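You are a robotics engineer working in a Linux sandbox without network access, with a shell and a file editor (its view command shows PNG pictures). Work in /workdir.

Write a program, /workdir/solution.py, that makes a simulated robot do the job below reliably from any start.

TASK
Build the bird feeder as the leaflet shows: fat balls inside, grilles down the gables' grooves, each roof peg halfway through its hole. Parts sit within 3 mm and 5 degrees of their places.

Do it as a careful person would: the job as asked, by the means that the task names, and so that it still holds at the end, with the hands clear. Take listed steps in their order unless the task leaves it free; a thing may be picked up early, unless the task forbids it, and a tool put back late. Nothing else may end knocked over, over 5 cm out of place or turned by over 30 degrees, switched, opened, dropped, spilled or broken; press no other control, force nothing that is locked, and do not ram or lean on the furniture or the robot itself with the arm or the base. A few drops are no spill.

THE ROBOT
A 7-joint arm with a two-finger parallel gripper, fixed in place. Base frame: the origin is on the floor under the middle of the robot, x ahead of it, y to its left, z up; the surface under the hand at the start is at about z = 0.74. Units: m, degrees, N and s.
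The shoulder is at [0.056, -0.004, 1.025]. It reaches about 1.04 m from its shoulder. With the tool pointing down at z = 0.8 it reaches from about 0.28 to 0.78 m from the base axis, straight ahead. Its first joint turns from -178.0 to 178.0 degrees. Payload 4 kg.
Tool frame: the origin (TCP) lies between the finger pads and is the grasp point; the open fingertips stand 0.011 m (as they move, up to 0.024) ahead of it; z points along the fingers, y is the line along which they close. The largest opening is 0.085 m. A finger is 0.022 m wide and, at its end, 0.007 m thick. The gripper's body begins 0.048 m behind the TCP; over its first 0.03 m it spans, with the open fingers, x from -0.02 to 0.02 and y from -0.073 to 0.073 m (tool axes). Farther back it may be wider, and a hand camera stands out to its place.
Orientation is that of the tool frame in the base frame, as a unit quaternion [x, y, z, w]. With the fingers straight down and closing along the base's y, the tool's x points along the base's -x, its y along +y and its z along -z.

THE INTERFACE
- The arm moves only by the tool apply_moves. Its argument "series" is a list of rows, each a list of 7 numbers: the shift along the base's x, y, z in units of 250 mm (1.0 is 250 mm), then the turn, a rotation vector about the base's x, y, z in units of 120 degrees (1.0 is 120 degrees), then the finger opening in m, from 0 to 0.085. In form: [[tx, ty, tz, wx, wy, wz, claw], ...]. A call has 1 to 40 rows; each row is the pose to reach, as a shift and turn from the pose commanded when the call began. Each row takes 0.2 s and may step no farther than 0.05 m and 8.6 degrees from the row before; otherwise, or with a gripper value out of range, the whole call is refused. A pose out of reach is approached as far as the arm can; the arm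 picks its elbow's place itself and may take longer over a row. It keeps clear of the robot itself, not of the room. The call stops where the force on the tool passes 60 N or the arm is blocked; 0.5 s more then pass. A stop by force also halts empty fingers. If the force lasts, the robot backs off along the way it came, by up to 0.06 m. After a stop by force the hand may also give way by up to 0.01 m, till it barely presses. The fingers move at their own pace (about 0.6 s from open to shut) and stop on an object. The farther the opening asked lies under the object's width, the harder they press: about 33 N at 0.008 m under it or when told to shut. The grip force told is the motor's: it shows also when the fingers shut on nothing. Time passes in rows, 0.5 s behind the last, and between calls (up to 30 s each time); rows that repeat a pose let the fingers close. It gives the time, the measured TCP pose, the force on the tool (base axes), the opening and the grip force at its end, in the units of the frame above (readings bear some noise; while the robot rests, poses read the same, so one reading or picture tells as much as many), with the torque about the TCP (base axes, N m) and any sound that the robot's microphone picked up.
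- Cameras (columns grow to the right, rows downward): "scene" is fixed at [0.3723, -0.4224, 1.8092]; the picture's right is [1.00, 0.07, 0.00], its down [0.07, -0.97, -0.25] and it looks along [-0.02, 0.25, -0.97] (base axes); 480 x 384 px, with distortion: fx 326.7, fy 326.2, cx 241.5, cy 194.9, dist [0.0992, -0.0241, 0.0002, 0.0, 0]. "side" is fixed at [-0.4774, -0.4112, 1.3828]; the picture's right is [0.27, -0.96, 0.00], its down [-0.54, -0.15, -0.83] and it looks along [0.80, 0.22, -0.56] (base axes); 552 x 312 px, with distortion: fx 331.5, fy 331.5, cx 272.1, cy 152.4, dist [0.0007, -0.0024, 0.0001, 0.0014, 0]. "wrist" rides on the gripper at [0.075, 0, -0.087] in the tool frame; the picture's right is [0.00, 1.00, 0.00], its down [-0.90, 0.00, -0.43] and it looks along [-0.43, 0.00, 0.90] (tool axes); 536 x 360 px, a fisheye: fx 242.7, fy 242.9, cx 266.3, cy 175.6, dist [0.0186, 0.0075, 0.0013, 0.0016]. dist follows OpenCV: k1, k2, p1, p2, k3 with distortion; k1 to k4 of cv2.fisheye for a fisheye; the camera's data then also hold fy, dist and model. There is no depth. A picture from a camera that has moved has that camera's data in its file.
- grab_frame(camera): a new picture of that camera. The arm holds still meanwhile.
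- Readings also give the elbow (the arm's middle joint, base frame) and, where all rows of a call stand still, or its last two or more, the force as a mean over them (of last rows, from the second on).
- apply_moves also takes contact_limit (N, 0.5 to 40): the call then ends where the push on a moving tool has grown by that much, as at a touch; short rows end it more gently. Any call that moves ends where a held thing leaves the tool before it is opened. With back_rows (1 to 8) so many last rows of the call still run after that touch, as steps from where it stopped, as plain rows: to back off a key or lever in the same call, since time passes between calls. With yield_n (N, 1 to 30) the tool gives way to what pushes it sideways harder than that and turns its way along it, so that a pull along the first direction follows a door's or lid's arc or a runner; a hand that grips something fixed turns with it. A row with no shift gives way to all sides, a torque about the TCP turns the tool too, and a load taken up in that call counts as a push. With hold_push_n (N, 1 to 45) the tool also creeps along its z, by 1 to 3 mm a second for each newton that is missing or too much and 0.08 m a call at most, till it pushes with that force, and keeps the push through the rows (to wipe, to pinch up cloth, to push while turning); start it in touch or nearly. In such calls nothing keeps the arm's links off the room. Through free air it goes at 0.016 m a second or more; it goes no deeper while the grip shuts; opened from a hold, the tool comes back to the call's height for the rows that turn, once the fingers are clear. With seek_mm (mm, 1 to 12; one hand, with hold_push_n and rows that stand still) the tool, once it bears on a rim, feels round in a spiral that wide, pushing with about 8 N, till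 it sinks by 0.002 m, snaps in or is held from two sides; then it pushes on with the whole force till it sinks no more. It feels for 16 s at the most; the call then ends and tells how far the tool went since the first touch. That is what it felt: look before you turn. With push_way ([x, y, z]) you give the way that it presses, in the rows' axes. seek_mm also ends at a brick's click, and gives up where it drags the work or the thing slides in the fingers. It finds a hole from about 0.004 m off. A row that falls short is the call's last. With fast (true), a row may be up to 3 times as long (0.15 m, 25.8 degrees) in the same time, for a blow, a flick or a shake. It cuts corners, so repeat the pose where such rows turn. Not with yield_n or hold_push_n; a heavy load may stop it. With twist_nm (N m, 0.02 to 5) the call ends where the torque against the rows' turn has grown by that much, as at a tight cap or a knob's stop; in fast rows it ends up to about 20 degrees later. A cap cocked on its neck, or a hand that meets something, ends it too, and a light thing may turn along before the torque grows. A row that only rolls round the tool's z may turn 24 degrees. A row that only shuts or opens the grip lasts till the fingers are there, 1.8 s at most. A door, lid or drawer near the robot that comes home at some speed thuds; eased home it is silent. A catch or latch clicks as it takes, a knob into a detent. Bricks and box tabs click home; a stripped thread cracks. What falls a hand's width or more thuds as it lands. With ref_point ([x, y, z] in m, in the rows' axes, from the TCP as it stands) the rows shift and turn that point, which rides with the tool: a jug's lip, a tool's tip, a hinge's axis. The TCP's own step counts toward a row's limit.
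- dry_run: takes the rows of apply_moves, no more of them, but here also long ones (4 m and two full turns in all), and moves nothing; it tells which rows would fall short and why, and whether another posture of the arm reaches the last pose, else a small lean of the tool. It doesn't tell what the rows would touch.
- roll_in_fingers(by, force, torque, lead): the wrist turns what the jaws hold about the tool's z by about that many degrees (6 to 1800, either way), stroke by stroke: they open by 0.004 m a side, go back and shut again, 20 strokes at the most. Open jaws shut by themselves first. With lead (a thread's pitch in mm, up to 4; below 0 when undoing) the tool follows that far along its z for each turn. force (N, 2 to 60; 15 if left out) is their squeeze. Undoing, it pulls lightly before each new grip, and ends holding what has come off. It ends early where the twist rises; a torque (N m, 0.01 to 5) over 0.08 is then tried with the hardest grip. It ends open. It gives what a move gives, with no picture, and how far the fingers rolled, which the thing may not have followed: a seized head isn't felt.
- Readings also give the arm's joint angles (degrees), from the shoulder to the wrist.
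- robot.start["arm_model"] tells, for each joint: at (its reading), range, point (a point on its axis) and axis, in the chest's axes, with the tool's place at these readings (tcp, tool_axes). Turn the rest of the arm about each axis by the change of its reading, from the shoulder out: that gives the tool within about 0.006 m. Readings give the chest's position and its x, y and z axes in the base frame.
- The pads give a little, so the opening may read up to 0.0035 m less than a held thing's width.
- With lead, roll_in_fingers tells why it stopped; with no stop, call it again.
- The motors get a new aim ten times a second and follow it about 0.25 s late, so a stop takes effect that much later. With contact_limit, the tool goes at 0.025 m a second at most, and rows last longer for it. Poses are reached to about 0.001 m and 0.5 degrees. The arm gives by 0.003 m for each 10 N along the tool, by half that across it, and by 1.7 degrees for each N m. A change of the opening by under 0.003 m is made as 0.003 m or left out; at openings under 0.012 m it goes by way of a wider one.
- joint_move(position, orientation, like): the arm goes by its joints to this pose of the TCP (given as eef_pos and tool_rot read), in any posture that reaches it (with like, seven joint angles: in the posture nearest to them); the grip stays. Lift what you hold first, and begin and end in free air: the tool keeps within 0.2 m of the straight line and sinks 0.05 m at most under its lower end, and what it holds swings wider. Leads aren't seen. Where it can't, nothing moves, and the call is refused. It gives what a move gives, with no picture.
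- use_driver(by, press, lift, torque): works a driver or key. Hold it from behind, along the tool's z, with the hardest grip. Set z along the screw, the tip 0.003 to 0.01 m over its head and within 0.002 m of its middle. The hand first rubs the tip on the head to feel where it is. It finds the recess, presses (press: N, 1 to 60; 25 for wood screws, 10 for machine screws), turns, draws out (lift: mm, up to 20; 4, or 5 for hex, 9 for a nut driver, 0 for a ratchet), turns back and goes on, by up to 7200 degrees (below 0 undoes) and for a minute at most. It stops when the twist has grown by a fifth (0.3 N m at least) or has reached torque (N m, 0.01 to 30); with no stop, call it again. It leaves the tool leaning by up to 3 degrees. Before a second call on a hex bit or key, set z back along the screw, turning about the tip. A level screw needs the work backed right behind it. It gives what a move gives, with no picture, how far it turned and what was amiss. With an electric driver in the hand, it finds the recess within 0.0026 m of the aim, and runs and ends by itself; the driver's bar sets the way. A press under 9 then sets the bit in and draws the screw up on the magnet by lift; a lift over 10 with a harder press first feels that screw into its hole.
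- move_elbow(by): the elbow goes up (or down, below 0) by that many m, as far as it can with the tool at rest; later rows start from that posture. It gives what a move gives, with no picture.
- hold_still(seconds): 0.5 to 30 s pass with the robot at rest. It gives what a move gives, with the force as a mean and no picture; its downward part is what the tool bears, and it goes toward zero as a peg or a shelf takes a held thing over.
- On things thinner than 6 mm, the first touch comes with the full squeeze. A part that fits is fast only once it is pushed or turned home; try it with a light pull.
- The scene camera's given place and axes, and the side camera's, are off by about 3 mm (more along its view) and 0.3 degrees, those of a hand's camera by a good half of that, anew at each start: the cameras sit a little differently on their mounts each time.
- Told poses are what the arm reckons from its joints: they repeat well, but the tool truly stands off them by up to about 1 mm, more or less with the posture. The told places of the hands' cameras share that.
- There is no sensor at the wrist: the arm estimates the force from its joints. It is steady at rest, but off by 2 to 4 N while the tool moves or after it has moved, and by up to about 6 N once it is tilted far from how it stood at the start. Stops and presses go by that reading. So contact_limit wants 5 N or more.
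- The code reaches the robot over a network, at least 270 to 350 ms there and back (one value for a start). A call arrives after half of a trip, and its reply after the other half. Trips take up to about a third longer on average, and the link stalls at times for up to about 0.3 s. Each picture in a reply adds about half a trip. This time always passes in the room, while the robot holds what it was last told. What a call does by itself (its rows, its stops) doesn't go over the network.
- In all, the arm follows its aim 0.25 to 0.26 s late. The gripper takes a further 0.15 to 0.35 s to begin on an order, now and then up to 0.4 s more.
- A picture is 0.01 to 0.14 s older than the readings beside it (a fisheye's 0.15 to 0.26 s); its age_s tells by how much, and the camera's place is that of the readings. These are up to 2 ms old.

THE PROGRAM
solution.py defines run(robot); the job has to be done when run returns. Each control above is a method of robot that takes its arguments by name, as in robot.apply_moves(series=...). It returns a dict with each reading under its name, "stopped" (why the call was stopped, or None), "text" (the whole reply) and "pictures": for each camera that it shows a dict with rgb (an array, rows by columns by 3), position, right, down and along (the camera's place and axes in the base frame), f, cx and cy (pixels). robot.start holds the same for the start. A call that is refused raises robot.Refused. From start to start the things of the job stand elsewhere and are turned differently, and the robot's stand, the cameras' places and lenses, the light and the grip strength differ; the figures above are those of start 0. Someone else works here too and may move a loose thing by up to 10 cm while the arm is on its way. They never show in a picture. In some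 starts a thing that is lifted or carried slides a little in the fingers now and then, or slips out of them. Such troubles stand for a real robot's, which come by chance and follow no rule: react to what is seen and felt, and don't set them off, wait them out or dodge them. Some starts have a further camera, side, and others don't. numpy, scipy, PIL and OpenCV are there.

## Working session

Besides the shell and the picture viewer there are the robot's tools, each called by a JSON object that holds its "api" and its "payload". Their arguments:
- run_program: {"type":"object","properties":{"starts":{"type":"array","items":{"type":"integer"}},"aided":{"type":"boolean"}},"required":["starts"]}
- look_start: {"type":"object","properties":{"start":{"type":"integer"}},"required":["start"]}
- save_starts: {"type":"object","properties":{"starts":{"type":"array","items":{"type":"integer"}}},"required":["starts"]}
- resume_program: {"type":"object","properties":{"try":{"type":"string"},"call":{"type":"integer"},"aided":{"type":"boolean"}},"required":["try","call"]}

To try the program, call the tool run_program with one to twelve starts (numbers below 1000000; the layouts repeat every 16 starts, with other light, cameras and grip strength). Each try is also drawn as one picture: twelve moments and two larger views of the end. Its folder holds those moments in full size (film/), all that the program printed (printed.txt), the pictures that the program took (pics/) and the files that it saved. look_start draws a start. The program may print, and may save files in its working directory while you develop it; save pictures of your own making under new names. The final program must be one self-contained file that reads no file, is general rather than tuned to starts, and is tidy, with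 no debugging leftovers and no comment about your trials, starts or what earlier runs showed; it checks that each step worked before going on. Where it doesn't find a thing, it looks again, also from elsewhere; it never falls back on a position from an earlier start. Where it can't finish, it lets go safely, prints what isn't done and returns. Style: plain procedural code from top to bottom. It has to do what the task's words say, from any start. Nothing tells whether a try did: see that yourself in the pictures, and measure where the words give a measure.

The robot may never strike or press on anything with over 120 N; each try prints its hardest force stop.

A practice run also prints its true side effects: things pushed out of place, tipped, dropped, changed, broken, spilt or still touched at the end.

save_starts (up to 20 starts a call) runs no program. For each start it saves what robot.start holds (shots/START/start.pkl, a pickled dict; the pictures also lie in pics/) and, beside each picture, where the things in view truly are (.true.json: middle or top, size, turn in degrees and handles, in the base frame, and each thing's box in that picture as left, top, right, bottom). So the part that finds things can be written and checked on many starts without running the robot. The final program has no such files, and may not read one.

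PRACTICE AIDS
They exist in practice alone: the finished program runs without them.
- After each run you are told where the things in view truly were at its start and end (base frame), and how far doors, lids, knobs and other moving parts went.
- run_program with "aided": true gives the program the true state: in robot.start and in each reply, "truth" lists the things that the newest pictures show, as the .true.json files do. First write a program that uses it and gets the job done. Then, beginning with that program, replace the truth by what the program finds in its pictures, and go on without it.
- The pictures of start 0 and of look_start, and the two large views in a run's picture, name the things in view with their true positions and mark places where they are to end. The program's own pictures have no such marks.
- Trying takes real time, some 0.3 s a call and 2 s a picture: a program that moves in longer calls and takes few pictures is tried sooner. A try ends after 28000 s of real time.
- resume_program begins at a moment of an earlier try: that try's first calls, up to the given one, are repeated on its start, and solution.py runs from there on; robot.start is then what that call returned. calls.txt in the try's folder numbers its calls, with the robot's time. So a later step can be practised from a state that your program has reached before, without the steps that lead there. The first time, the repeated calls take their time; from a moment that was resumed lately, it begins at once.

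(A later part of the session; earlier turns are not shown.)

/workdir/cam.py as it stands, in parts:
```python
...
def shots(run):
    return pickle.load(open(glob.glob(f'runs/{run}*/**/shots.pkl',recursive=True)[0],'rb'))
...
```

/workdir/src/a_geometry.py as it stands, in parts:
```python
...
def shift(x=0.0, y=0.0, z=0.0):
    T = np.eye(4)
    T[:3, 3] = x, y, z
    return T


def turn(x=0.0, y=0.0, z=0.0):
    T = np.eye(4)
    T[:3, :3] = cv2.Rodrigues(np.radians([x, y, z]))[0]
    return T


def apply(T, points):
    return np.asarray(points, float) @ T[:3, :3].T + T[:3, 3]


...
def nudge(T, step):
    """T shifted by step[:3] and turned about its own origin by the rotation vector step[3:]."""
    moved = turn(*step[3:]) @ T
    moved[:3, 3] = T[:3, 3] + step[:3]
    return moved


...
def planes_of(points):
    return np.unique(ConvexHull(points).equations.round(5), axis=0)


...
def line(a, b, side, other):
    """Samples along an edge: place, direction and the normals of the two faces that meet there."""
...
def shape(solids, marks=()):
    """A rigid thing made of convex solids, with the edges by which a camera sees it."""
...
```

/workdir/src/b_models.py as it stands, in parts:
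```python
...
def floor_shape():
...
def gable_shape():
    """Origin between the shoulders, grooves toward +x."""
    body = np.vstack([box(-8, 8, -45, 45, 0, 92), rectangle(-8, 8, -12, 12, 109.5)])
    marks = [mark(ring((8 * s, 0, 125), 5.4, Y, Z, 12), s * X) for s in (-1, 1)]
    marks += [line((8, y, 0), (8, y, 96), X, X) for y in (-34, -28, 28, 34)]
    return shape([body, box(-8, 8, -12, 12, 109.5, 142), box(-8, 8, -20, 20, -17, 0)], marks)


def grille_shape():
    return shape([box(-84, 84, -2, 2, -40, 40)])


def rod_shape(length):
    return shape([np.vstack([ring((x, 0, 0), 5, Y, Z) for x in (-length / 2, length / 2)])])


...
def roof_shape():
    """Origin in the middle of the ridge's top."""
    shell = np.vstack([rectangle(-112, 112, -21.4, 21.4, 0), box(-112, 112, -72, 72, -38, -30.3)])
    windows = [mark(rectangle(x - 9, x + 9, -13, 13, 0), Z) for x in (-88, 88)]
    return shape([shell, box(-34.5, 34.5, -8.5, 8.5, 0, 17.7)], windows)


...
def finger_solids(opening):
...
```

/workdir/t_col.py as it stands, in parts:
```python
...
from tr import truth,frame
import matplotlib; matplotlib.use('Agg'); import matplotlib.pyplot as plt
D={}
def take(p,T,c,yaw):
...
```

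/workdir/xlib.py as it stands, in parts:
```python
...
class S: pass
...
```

View /workdir/v/o.png

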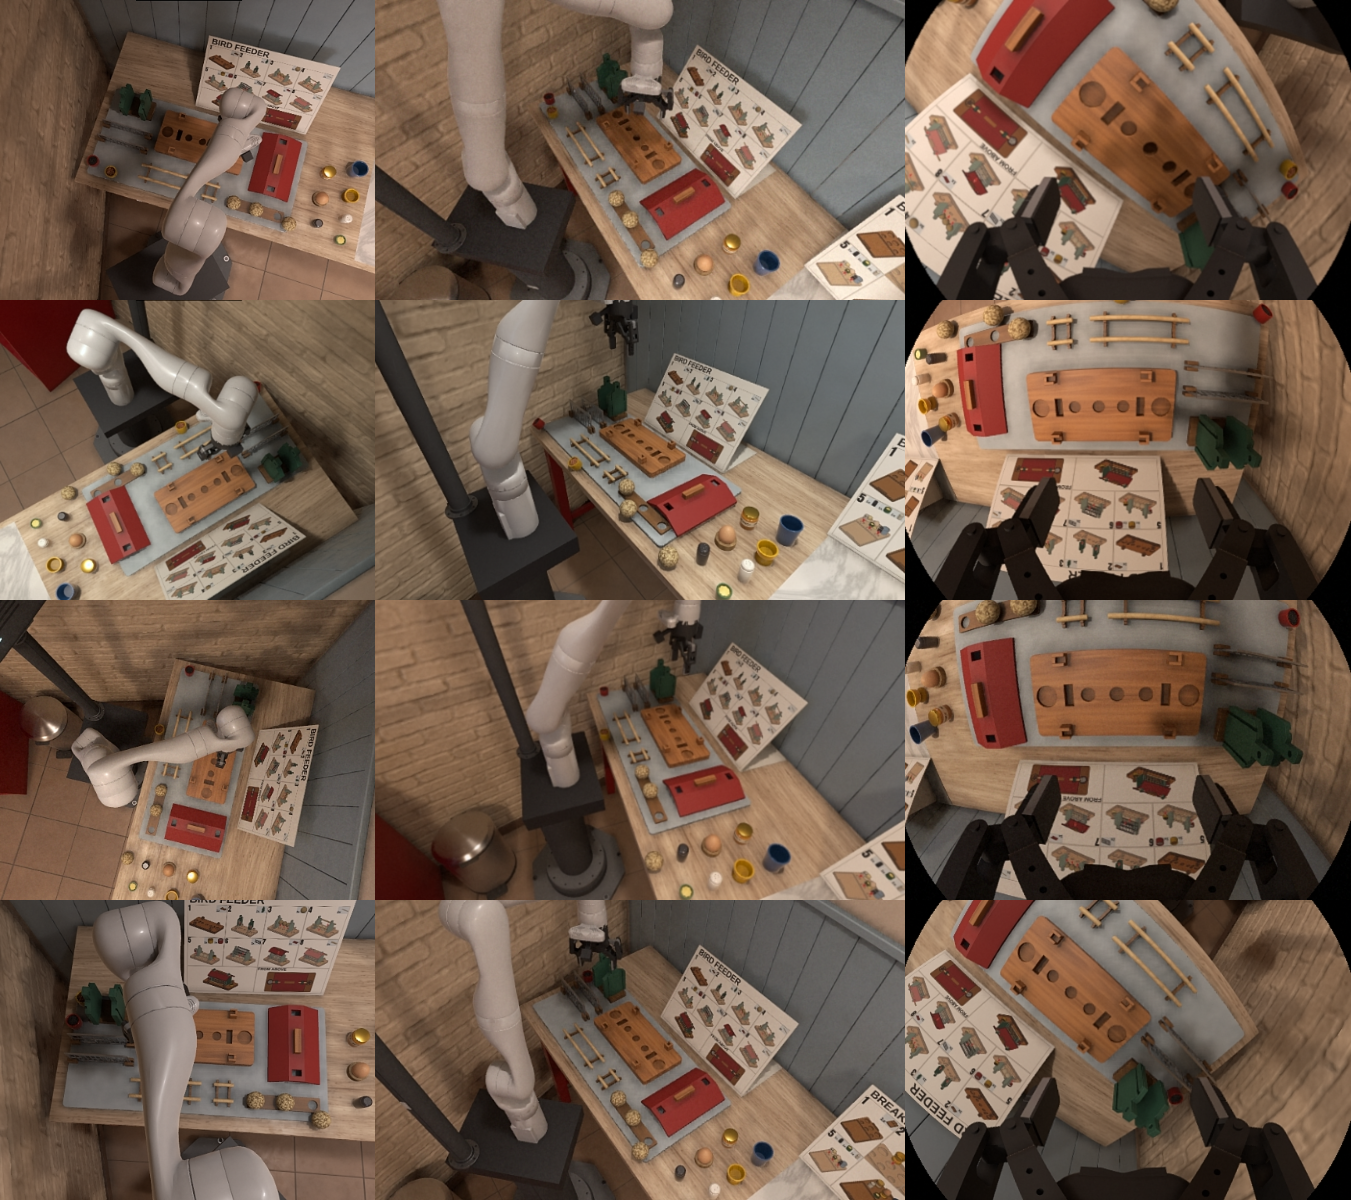

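```bash
cd /workdir && python - <<'E'
s=open('t_col.py').read()
s=s.replace("import matplotlib; matplotlib.use('Agg'); import matplotlib.pyplot as plt\n","")
s=s[:s.index("fig,ax=")]+'''
im=np.full((700,1000,3),255,np.uint8)
cols=[(128,128,128),(0,90,160),(0,140,255),(0,160,0),(255,0,0),(255,200,0),(200,0,200),(0,220,220),(0,0,120),(0,0,255),(0,0,0)]
names=['board','table','feeder floor','green gable','long perch','short roof peg','fat ball','peanut cup','sunflower seed cup','red feeder roof','wire grille']
px=lambda a,b:(int(300+a*400),int(600-b*300))
for g in np.arange(-.6,1.8,.2):
    cv2.line(im,px(g,-.3),px(g,2),(220,220,220));cv2.putText(im,f'{g:.1f}',px(g,-.3),0,.4,(0,0,0))
    cv2.line(im,px(-.7,g),px(2,g),(220,220,220));cv2.putText(im,f'{g:.1f}',px(-.7,g),0,.4,(0,0,0))
for k,n in enumerate(names):
    v=np.log(np.vstack(D[n])+.03);a,b,l=v[:,0]-v[:,1],v[:,1]-v[:,2],v[:,1]
    for x,y in zip(a,b): cv2.circle(im,px(x,y),1,cols[k],-1)
    cv2.putText(im,n,(820,20+18*k),0,.5,cols[k])
    print(n.ljust(20),len(a),*[np.percentile(q,[5,50,95]).round(2) for q in (a,b,l)])
cv2.imwrite('v/o.png',im)
'''
open('t_col.py','w').write(s)
E
python t_col.py
```

```text
[[170, 170, 164], [95, 84, 74], [161, 153, 136], [90, 84, 77], [166, 168, 169], [140, 130, 119], [150, 143, 134], [91, 84, 75], [170, 148, 120], [119, 109, 98], [95, 89, 78], [155, 144, 130], [167, 154, 136], [119, 110, 100], [113, 101, 90], [175, 157, 138], [169, 161, 145], [133, 122, 113], [114, 107, 98], [156, 135, 114], [103, 94, 88], [179, 162, 145], [130, 118, 108], [155, 143, 127], [149, 133, 120], [166, 150, 134], [132, 121, 110], [139, 135, 125], [161, 146, 122], [88, 82, 73], [128, 114, 106], [130, 124, 118], [149, 133, 116], [116, 100, 79], [169, 155, 139], [67, 64, 58], [103, 96, 88], [119, 110, 101],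 [122, 113, 104], [128, 119, 110], [98, 92, 85], [99, 89, 82], [136, 138, 140], [133, 136, 138], [114, 116, 118], [148, 152, 155], [136, 139, 141], [128, 129, 131], [159, 161, 157], [162, 163, 160], [167, 168, 164], [131, 120, 115], [161, 162, 159]]
board                1590 [-0.04 -0.    0.09] [-0.04 -0.    0.1 ] [-0.53  0.05  0.24]
table                775 [0.09 0.17 0.24] [0.08 0.18 0.33] [-0.7  -0.04  0.41]
feeder floor         796 [0.32 0.4  0.5 ] [0.26 0.43 0.64] [-1.25 -0.4  -0.08]
green gable          687 [-0.52 -0.4  -0.25] [0.16 0.23 0.33] [-1.44 -0.87 -0.45]
long perch           2491 [0.1  0.16 0.22] [0.14 0.27 0.35] [-0.61 -0.03  0.21]
short roof peg       2497 [0.09 0.15 0.22] [0.16 0.26 0.34] [-0.48  0.13  0.37]
fat ball             1713 [0.1  0.17 0.21] [0.23 0.31 0.37] [-0.52  0.03  0.47]
peanut cup           721 [0.23 0.36 0.51] [0.32 0.74 1.47] [-1.26 -0.61  0.02]
sunflower seed cup   486 [-0.37  0.8   1.3 ] [0.02 0.13 0.29] [-1.87 -1.39 -0.89]
red feeder roof      853 [0.34 0.86 1.11] [0.02 0.07 0.44] [-1.26 -0.79  0.03]
wire grille          1281 [-0.03  0.04  0.23] [-0.05  0.02  0.22] [-1.21 -0.6  -0.22]
```

View /workdir/v/o.png

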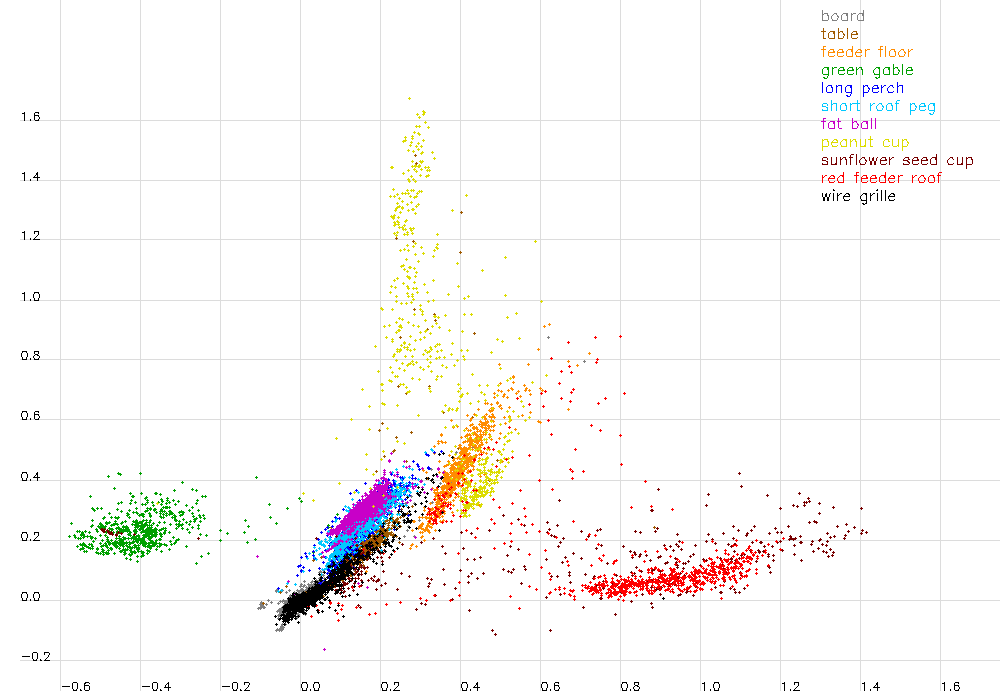

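```bash
cd /workdir && cat > src/c_sight.py <<'E'

# ---------------------------------------------------------------- pictures

MOUNT = shift(75, 0, -87.35) @ turn(y=-25.5) @ turn(z=90)


def make_view(picture, opening):
    base = shift(*1000 * np.array(picture["position"]))
    base[:3, :3] = Rotation.from_matrix(np.c_[picture["right"], picture["down"], picture["along"]]).as_matrix()
    rgb = cv2.GaussianBlur(picture["rgb"].astype(np.float32), (0, 0), 0.7)
    return Record(base=base, lens=picture, rgb=rgb, opening=opening, on_wrist=picture["model"] == "fisheye", maps={})


def camera_of(view):
    return inv(S.bench) @ view.base @ (S.mount_error if view.on_wrist else np.eye(4))


def tool_of(view):
    return inv(S.bench) @ view.base @ inv(MOUNT)


def project(view, points):
    """Pixels of points, and which of them lie in the picture."""
    x, y, z = apply(inv(camera_of(view)), points).T
    lens, k = view.lens, view.lens["dist"]
    radius = np.hypot(x, y) + 1e-9
    angle = np.minimum(np.arctan2(radius, z), 1.4)
    if view.on_wrist:
        scale = angle * np.polyval([k[3], k[2], k[1], k[0], 1], angle ** 2) / radius
    else:
        scale = np.tan(angle) * np.polyval([k[4], k[1], k[0], 1], np.tan(angle) ** 2) / radius
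    pixels = np.c_[lens["f"] * x * scale + lens["cx"], lens["fy"] * y * scale + lens["cy"]]
    height, width = view.rgb.shape[:2]
    inside = (pixels > 3).all(axis=1) & (pixels < (width - 4, height - 4)).all(axis=1)
    return pixels, inside & (angle < (1.03 if view.on_wrist else 0.8))


def sample(image, pixels):
    pixels = pixels.astype(np.float32)
    return cv2.remap(image, pixels[..., 0], pixels[..., 1], cv2.INTER_LINEAR)


def moved_planes(T, planes):
    return [p @ inv(T) for p in planes]


def hand_planes(view):
    if not view.on_wrist:
        return []
    if "hand" not in view.maps:
        view.maps["hand"] = [planes_of(points) for points in finger_solids(view.opening) + PALM[:1]]
    return moved_planes(tool_of(view), view.maps["hand"])


def hidden(points, eye, blockers, grow):
    """Which points a convex blocker, grown by so many mm, hides from the eye."""
    if not blockers or not len(points):
        return np.zeros(len(points), bool)
    planes, starts = np.vstack(blockers), np.cumsum([0] + [len(p) for p in blockers[:-1]])
    rate = (points - eye) @ planes[:, :3].T + 1e-9
    crossing = (grow - planes[:, :3] @ eye - planes[:, 3]) / rate
    enter = np.maximum.reduceat(np.where(rate < 0, crossing, 0), starts, axis=1)
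    leave = np.minimum.reduceat(np.where(rate > 0, crossing, 1), starts, axis=1)
    return (np.maximum(enter, 0) < np.minimum(leave, 1)).any(axis=1)


def ramp(value, low, high):
    return np.clip((value - low) / (high - low), 0, 1)


def colour_map(view, colour):
    """How well each pixel fits a colour, from 0 to 1, with the board's grey as white."""
    if colour not in view.maps:
        red, green, blue = np.log(cv2.GaussianBlur(view.rgb, (0, 0), 0.6) / S.white + 0.03).transpose(2, 0, 1)
        warm, sallow = red - green, 2 * green - red - blue
        view.maps[colour] = {
            "green": lambda: ramp(warm, -0.08, -0.25),
            "red": lambda: ramp(sallow, -0.25, -0.55),
            "yellow": lambda: ramp(sallow, 0.3, 0.7),
            "orange": lambda: ramp(warm, 0.2, 0.32) * ramp(abs(sallow), 0.35, 0.22),
            "pale": lambda: (ramp(sallow, 0.03, 0.09) * ramp(sallow, 0.45, 0.3) * ramp(warm, 0.02, 0.08)
                             * ramp(warm, 0.38, 0.28) * ramp(green, -1.6, -1.1)),
            "grey": lambda: ramp(np.hypot(warm, green - blue), 0.35, 0.15),
        }[colour]().astype(np.float32)
    return view.maps[colour]


def visible_edges(kind, T, view, others):
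    """Edge samples that a view shows of a part at T, in the part's frame, and which are on its outline."""
    eye = camera_of(view)[:3, 3]
    own_eye, edges = apply(inv(T), eye), kind.shape.edges
    sight = (own_eye - edges[:, :3]) / norm(own_eye - edges[:, :3], axis=1)[:, None]
    one, two = (sight * edges[:, 6:9]).sum(axis=1), (sight * edges[:, 9:12]).sum(axis=1)
    bend = (edges[:, 6:9] * edges[:, 9:12]).sum(axis=1)
    outline = one * two < 0
    crease = (np.minimum(one, two) > 0.08) & ((bend < 0.87) | (bend > 0.99999))
    keep = (outline | crease) & (abs((sight * edges[:, 3:6]).sum(axis=1)) < 0.995)
    edges, outline = edges[keep], outline[keep]
    points = apply(T, edges[:, :3])
    keep = project(view, points)[1] & ~hidden(edges[:, :3], own_eye, kind.shape.planes, -0.3)
    keep &= ~hidden(points, eye, hand_planes(view), 0.8) & ~hidden(points, eye, others, -0.5)
    return edges[keep], outline[keep]


def match_edges(kind, T, view, edges, outline, width):
    """For each sample: its place, its pixels per mm across the edge, the offset seen and the trust in it."""
    points, R = apply(T, edges[:, :3]), T[:3, :3]
    pixels = project(view, points)[0]
    slopes = np.stack([project(view, points + 0.1 * axis)[0] - pixels for axis in np.eye(3)], axis=2) / 0.1
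    along = np.einsum("nij,nj->ni", slopes, edges[:, 3:6] @ R.T)
    along /= norm(along, axis=1)[:, None] + 1e-9
    across = np.c_[along[:, 1], -along[:, 0]]
    gain = np.einsum("nij,ni->nj", slopes, across)
    outward = np.where((gain * ((edges[:, 6:9] + edges[:, 9:12]) @ R.T)).sum(axis=1) < 0, -1, 1)[:, None]
    across, gain = across * outward, gain * outward
    steps = np.arange(-2 * width - 3, 2 * width + 3.1, 0.5)
    strip = pixels[:, None] + steps[None, :, None] * across[:, None]
    profile = sum(sample(view.rgb, strip + k * along[:, None]) for k in (-1.5, 0, 1.5)) / 3
    tint = sample(colour_map(view, kind.colour), strip)
    contrast = norm(profile[:, 2:] - profile[:, :-2], axis=2)[:, 2:-2] / S.white.mean()
    before, here, after = contrast[:, :-2], contrast[:, 1:-1], contrast[:, 2:]
    peak = (here > before) & (here >= after)
    offset = steps[4:-4] + peak * 0.25 * (before - after) / np.minimum(before - 2 * here + after, -1e-9)
    inner, outer = tint[:, :-8], tint[:, 8:]
    fitting = np.where(outline[:, None] & (kind.colour != "grey"), inner * (1 - 0.6 * outer), np.maximum(inner, outer))
    trust = peak * here ** 2 / (here ** 2 + 0.04 ** 2) * (0.1 + 0.9 * fitting) * np.exp(-(offset / width) ** 2 / 4)
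    best = (trust * np.sqrt(here) * np.exp(-(offset / width) ** 2 / 4)).argmax(axis=1)
    index = np.arange(len(best))
    return points, gain, offset[index, best], trust[index, best]


def fit(kind, T, views, spread, frame=None, others=(), widths=(5, 3.5, 2.5, 1.7, 1.2, 0.9, 0.9)):
    """Moves a part's pose until its edges lie on those in the views.

    spread is how far it may be off along and about the axes of frame. Gives the pose and the share of edges seen."""
    frame = shift(*T[:3, 3]) if frame is None else frame
    total, support, shown = np.zeros(6), 0.0, []
    for step, width in enumerate(widths):
        if step % 3 == 0:
            shown = [(view, *visible_edges(kind, T, view, list(others))) for view in views]
        matches = [match_edges(kind, T, *entry, width) for entry in shown if len(entry[1])]
        if sum(len(m[0]) for m in matches) < 6:
            return T, 0.0
        points, gain, offset, trust = (np.concatenate(column) for column in zip(*matches))
        gain = gain @ frame[:3, :3]
        rows = np.c_[gain, np.radians(np.cross(apply(inv(frame), points), gain))]
        weight = trust * min(1.0, 100 / len(trust)) / max(1.0, width / 2) ** 2
        stiffness = 1 / np.square(spread)
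        change = np.linalg.solve((rows.T * weight) @ rows + np.diag(stiffness),
                                 (rows.T * weight) @ offset - stiffness * total)
        total += change
        T = frame @ shift(*change[:3]) @ turn(*change[3:]) @ inv(frame) @ T
        support = trust.sum() / (len(trust) + 5)
    return T, support


def calibrate(kind, T, views):
    """Fits the floor's pose and the wrist camera's true seat together."""
    total, stiffness = np.zeros(12), 1 / np.square([9, 9, 9, 0.15, 0.15, 3, 1.5, 1.5, 1.5, 0.2, 0.2, 0.2])
    for width in (4, 3, 2, 1.5, 1, 1, 0.8, 0.8):
        normal, pull = np.diag(stiffness), -stiffness * total
        for view in views:
            points, gain, offset, trust = match_edges(kind, T, view, *visible_edges(kind, T, view, []), width)
            camera = camera_of(view)
            turned = gain @ camera[:3, :3]
            rows = np.c_[gain, np.radians(np.cross(points - T[:3, 3], gain)),
                         -turned, -np.radians(np.cross(apply(inv(camera), points), turned))]
            normal, pull = normal + (rows.T * trust) @ rows, pull + (rows.T * trust) @ offset
        change = np.linalg.solve(normal, pull)
        total += change
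        T = nudge(T, change[:6])
        S.mount_error = S.mount_error @ shift(*change[6:9]) @ turn(*change[9:])
    return T

E
cat > dev.py <<'E'
import sys,pickle,glob,time,json,os
for f in sorted(glob.glob('/workdir/src/*.py')): exec(compile(open(f).read(),f,'exec'))
np.set_printoptions(suppress=True,linewidth=200,precision=2)
def p6(T): return np.r_[T[:3,3],Rotation.from_matrix(T[:3,:3]).as_rotvec(degrees=True)].round(2)
def overlay(view,items,scale=2,crop=None,hand=False,gain=None):
    g=gain or 150/S.white.mean()
    im=cv2.resize(np.clip(view.lens['rgb'][...,::-1]*g,0,255).astype(np.uint8),None,fx=scale,fy=scale,interpolation=cv2.INTER_CUBIC)
    P=lambda u:tuple(np.round((u*scale+(scale-1)/2)*8).astype(int))
    allp=[]
    for it in items:
        kind,T=it[:2];others=it[2] if len(it)>2 else []
        e,o=visible_edges(kind,T,view,others)
        if not len(e): continue
        pts,gain_,off,tr=match_edges(kind,T,view,e,o,1.0);uv=project(view,pts)[0];allp.append(uv)
        for u,w in zip(uv,tr): cv2.circle(im,P(u),9,(0,255,255) if w>.4 else (255,0,255),-1,cv2.LINE_AA,3)
    if hand:
        for s in finger_solids(view.opening)+PALM[:1]:
            e=shape([s]).edges;uv,ok=project(view,apply(tool_of(view),e[:,:3]))
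            for u in uv[ok]: cv2.circle(im,P(u),8,(255,255,0),-1,cv2.LINE_AA,3)
    if crop:
        c=(np.vstack(allp).min(0)+np.vstack(allp).max(0))/2*scale if allp else np.array(im.shape[1::-1])/2
        im=cv2.getRectSubPix(im,crop,tuple(map(float,c.round())))
    return im
def sheet(ims,cols,name='/workdir/v/o.png'):
    ims=list(ims)
    while len(ims)%cols: ims.append(ims[0]*0)
    cv2.imwrite(name,np.vstack([np.hstack(ims[k:k+cols]) for k in range(0,len(ims),cols)]))
def label(im,t): cv2.putText(im,t,(4,16),0,0.5,(0,0,0),3);cv2.putText(im,t,(4,16),0,0.5,(255,255,255),1);return im
E
cat > t_fit.py <<'E'
exec(open('dev.py').read())
from cam import shots
K=lambda s,c:Record(shape=s,colour=c)
floor=K(floor_shape(),'orange');gable=K(gable_shape(),'green');grille=K(grille_shape(),'grey');perch=K(rod_shape(200),'pale');peg=K(rod_shape(56),'pale');roof=K(roof_shape(),'red')
print([len(k.shape.edges) for k in (floor,gable,grille,perch,peg,roof)])
sh=shots('006');B=np.eye(4);B[:3,:3]=sh[0]['F'];B[:3,3]=sh[0]['c']*1000+[0,0,776]
S.bench=B;S.mount_error=np.eye(4);S.white=np.array([160,161,158.])
W={'gpre':45,'ggrip':24,'glift':24,'ghover':24,'gin':24,'rpre':24,'rgrip':4,'rlift':4,'rhover':4,'ppre':28,'pgrip':10,'plift':10,'phover':10}
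V=[make_view(s['pic'],W.get(s['name'],85)) for s in sh]
t=time.time();T=calibrate(floor,np.eye(4),V[1:8]);print(time.time()-t,p6(T),p6(S.mount_error))
for v in V[:8]:
    t=time.time();F,s=fit(floor,T@shift(3,-3),[v],(5,5,.3,.1,.1,2));print(p6(F),round(s,2),round(time.time()-t,2))
ims=[overlay(V[1],[(floor,T)],1.5,hand=True)]
for kind,P,idx in((gable,shift(-230,60,-6),[5,8]),(gable,shift(-230,60,-6),[9]),(grille,shift(-274,-35,16),[20,3]),(perch,shift(-85,-140,-9),[32,0,1])):
    F,s=fit(kind,P,[V[i] for i in idx],(5,5,3,2,2,2));print(p6(F),round(s,2))
    ims.append(overlay(V[idx[-1] if kind is gable else idx[0]],[(kind,F)],1.5,hand=True))
ims.append(overlay(V[22],[],1.5,hand=True))
sheet(ims,2)
E
python t_fit.py
```

```text
[804, 408, 192, 840, 360, 474]
0.1972520351409912 [-0.33 -1.12 -1.13 -0.05 -0.04  1.55] [-2.11 -1.95  3.27  0.04  0.62 -1.  ]
[-0.31 -2.66 -1.18 -0.05 -0.05  1.54] 0.66 0.02
[-0.48 -1.1  -1.06 -0.05 -0.06  1.64] 0.69 0.02
[-0.76 -1.78 -1.47 -0.05 -0.17  1.52] 0.73 0.02
[-0.18 -0.6  -0.98 -0.02 -0.03  1.44] 0.71 0.01
[-0.79 -0.85 -1.03 -0.05 -0.07  1.65] 0.69 0.02
[ 0.22 -1.   -1.06 -0.06 -0.03  1.61] 0.73 0.01
[-0.48 -1.58 -0.91 -0.03 -0.    1.54] 0.73 0.01
[ 0.36 -0.73 -1.11 -0.08 -0.03  1.39] 0.73 0.01
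[-229.5    58.3    -8.47   -0.26   -0.35    1.5 ] 0.41
[-229.71   58.93   -8.18   -0.26   -0.66    1.44] 0.57
[-273.5   -36.25   15.15    0.05   -0.04    1.36] 0.65
[ -85.95 -141.77   -8.85    0.04   -1.03    1.66] 0.43
```

View /workdir/v/o.png

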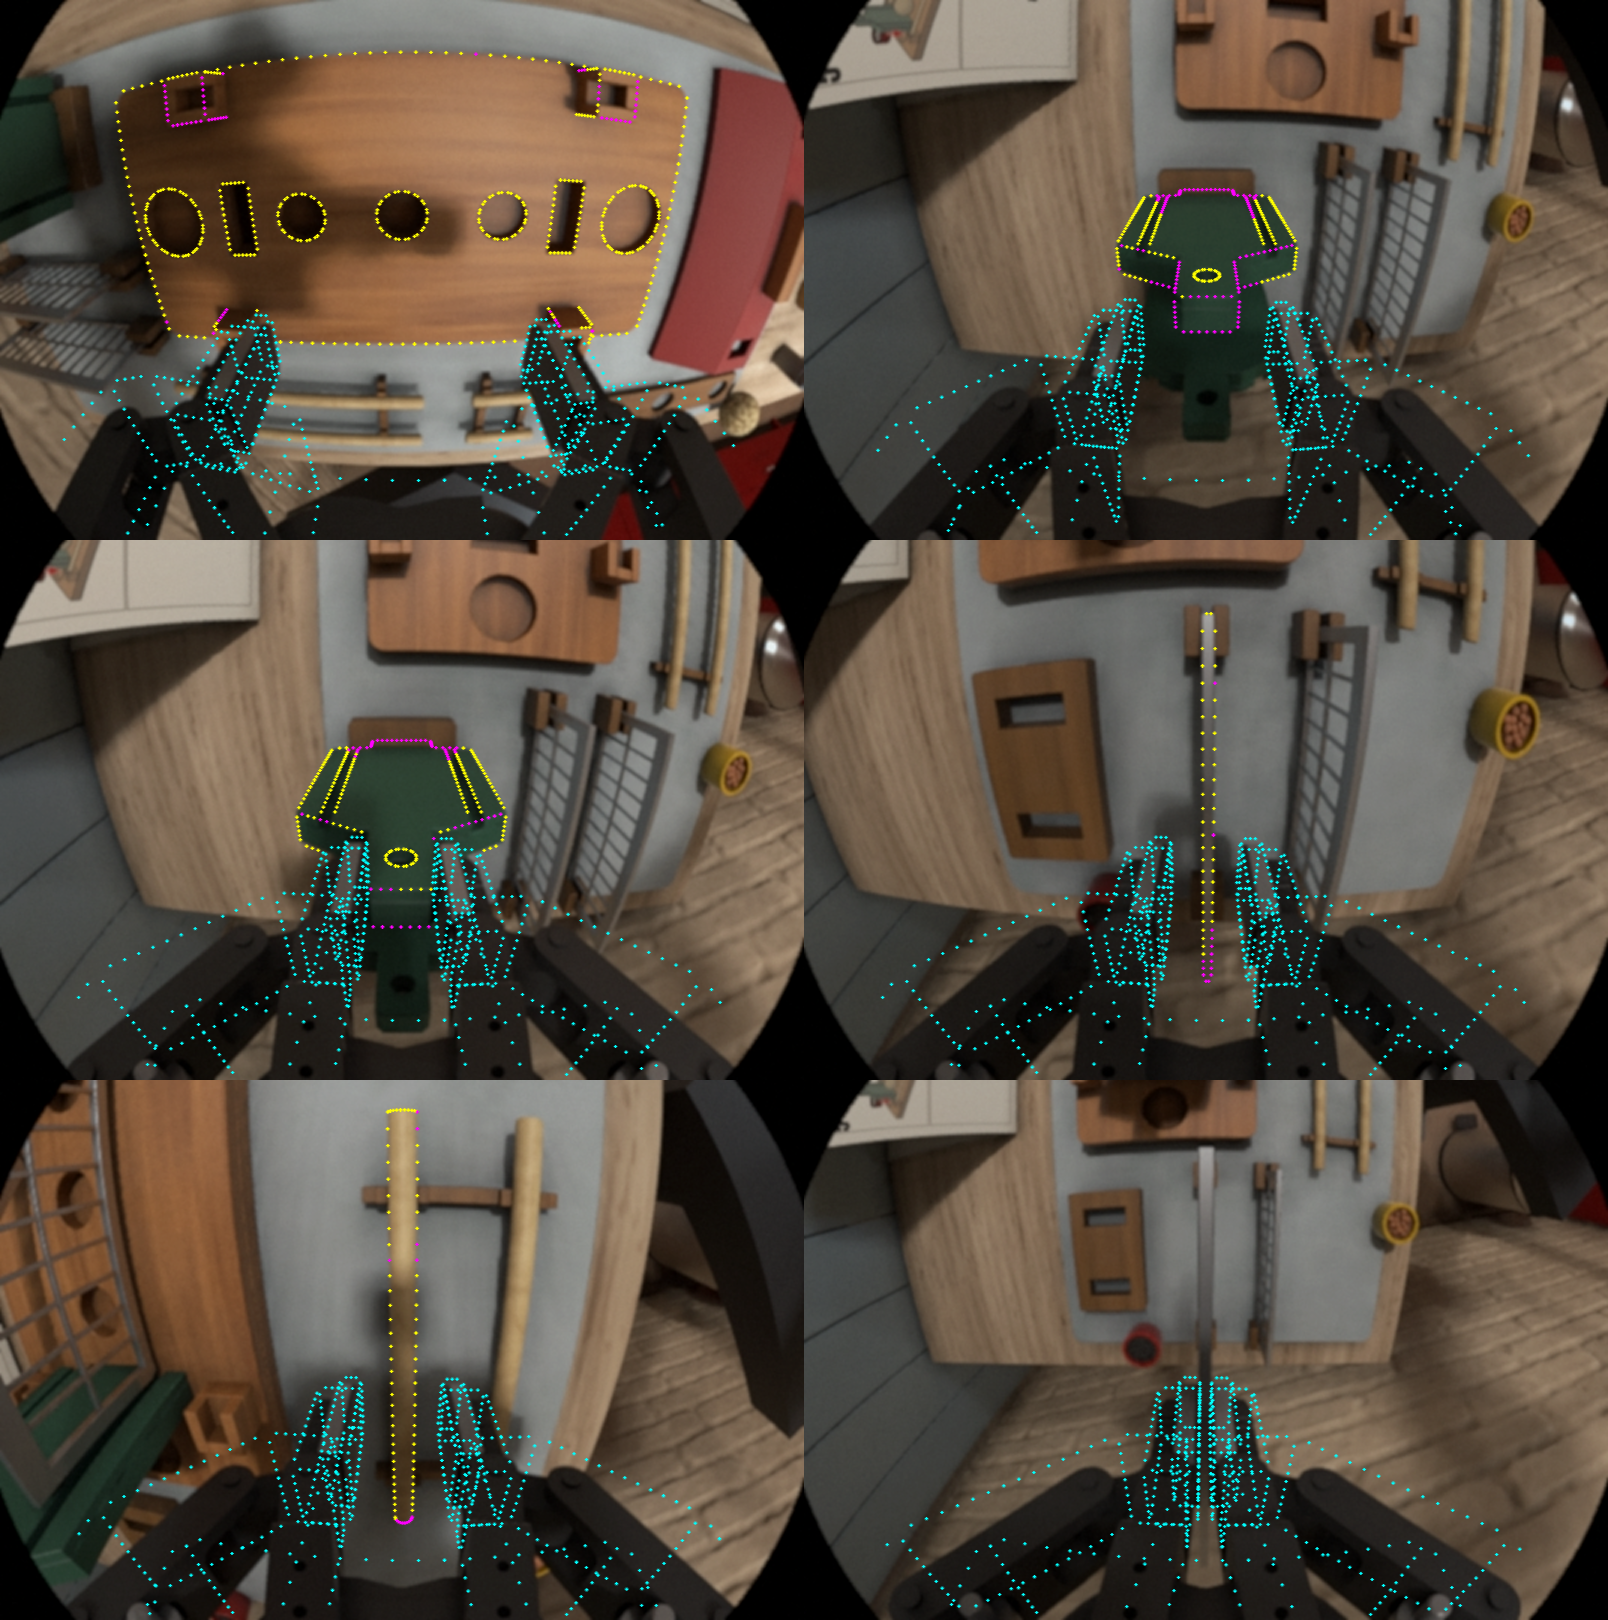

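```bash
cd /workdir && cat > t_fit2.py <<'E'
exec(open('dev.py').read())
from cam import shots
K=lambda s,c:Record(shape=s,colour=c)
floor=K(floor_shape(),'orange')
for run,idx,w in (('006',range(0,8),160),('004',range(0,13),110)):
    sh=shots(run);B=np.eye(4);B[:3,:3]=sh[0]['F'];B[:3,3]=sh[0]['c']*1000+[0,0,776]
    S.bench=B;S.mount_error=np.eye(4);S.white=np.array([w,w,w*1.0])*([1,1,1] if run=='006' else [1.07,1,.92])
    V=[make_view(sh[i]['pic'],85) for i in idx]
    for i,v in zip(idx,V):
        F,s=fit(floor,np.eye(4),[v],(5,5,5,2,2,2));print(sh[i]['name'].ljust(12),p6(F),round(s,2),p6(camera_of(v))[:3],p6(inv(camera_of(v))@F@inv(np.eye(4))@camera_of(v)))
    T=calibrate(floor,np.eye(4),V[1:]);print(p6(T),p6(S.mount_error))
E
python t_fit2.py; grep -n "cal" x*.py | head
```

```text
over         [ 1.13 -2.29  2.01  0.06 -0.26  0.33] 0.65 [ 49.71 -25.1  411.1 ] [-0.6   3.15 -0.93  0.06  0.38 -0.19]
cal270_0     [ 0.02 -1.62  2.83 -0.07 -0.01  0.48] 0.69 [  0.49  54.09 177.9 ] [-0.46  2.45 -1.9  -0.07  0.21 -0.43]
cal270_-25   [-1.11 -3.8   1.42 -0.   -0.12  0.42] 0.75 [  0.71 -13.58 200.7 ] [-1.42  3.8  -1.38 -0.    0.13 -0.41]
cal360_0     [ 0.32 -0.09  3.03  0.34  0.02  0.29] 0.72 [-54.59   0.   177.3 ] [-1.43  1.63 -2.59  0.01  0.43 -0.12]
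cal270_0     [-0.27 -1.32  2.89  0.02 -0.03  0.5 ] 0.69 [  0.42  55.01 176.8 ] [-0.87  2.5  -2.01  0.02  0.25 -0.44]
cal180_0     [-0.27 -1.55  2.78 -0.02  0.04  0.44] 0.73 [ 56.07   0.49 177.5 ] [ 1.08  1.33 -2.4  -0.03  0.21 -0.39]
cal180_25    [ 0.72 -2.52  2.87 -0.12  0.09  0.41] 0.73 [110.38  -0.92 137.4 ] [ 1.43  1.47 -2.44 -0.09  0.4  -0.16]
cal180_-25   [-1.59 -0.84  2.32 -0.25  0.21  0.38] 0.74 [-12.87  -0.57 201.4 ] [ 0.03  0.88 -2.36 -0.21  0.26 -0.37]
[-0.33 -1.12 -1.13 -0.05 -0.04  1.56] [-2.12 -1.96  3.27  0.04  0.62 -1.  ]
over         [-0.8   0.18  0.31 -0.07  0.12  0.1 ] 0.53 [ 48.93 -24.89 411.5 ] [ 0.11 -0.61 -0.55 -0.07 -0.07 -0.14]
f270         [-0.87  0.24  0.46 -0.06 -0.09  0.09] 0.59 [  0.14  75.09 262.7 ] [-1.38 -0.3  -0.56 -0.06  0.12 -0.05]
f270_-0.09   [-0.76  0.59  0.48 -0.15 -0.09  0.08] 0.63 [-89.38  44.97 162.  ] [-1.07 -0.68 -0.59 -0.15  0.11 -0.04]
f270_0.09    [-0.54  0.49  0.38 -0.16 -0.    0.11] 0.69 [ 89.24  45.4  161.  ] [-0.64 -0.9  -0.71 -0.16  0.05 -0.1 ]
f180         [0.08 0.27 0.53 0.25 0.01 0.08] 0.62 [ 75.17   0.21 261.5 ] [ 0.78  0.12 -0.52 -0.01 -0.19 -0.18]
f180_-0.09   [ 0.52 -0.16  0.89  0.07 -0.04  0.  ] 0.68 [-45.04  -0.07 160.7 ] [ 0.36  0.   -0.95  0.04 -0.06 -0.03]
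f180_0.09    [ 0.06  0.02  0.52 -0.03  0.02  0.09] 0.72 [135.27  -0.07 161.3 ] [-0.34  0.11 -0.48 -0.02  0.07 -0.07]
f270         [-0.82  0.36  0.57  0.12 -0.14  0.06] 0.6 [  0.    75.09 262.  ] [-1.52  0.49 -0.57  0.12  0.15 -0.  ]
f270_-0.09   [-0.81  0.02  0.25 -0.08 -0.07  0.09] 0.64 [-90.51  44.55 161.  ] [-1.08 -0.07 -0.11 -0.08  0.11 -0.05]
f270_0.09    [-1.4   0.25  0.48 -0.16 -0.1   0.16] 0.69 [ 89.94  44.69 161.5 ] [-1.81 -0.64 -0.86 -0.16  0.16 -0.1 ]
f360         [-0.49 -0.78  0.24  0.03 -0.    0.03] 0.56 [-74.74   0.64 260.7 ] [-0.97 -0.34 -0.43 -0.    0.04 -0.02]
f360_-0.09   [-0.85 -0.68  1.03  0.21 -0.12  0.11] 0.69 [-135.34    0.28  160.9 ] [-1.52 -0.75 -1.18 -0.12  0.23 -0.01]
f360_0.09    [-1.33 -0.42  0.25  0.14 -0.09  0.11] 0.64 [ 45.18   0.21 161.5 ] [-0.74 -1.29 -0.97 -0.09  0.18 -0.04]
[-0.42 -0.25  0.99  0.03 -0.05  0.12] [ 0.23  1.02 -0.13  0.09  0.04 -0.02]
x3.py:2:    # relative to the measured pose; p in mm local with z from 776
x3.py:27:        mv(np.array([0,0,90])+d*(20-t),ori(h,t)); snap(f'cal{h}_{t}')
xlib.py:19:    # head: local direction (deg) in which the camera looks (tool -x); tilt: fingers swing toward head
```

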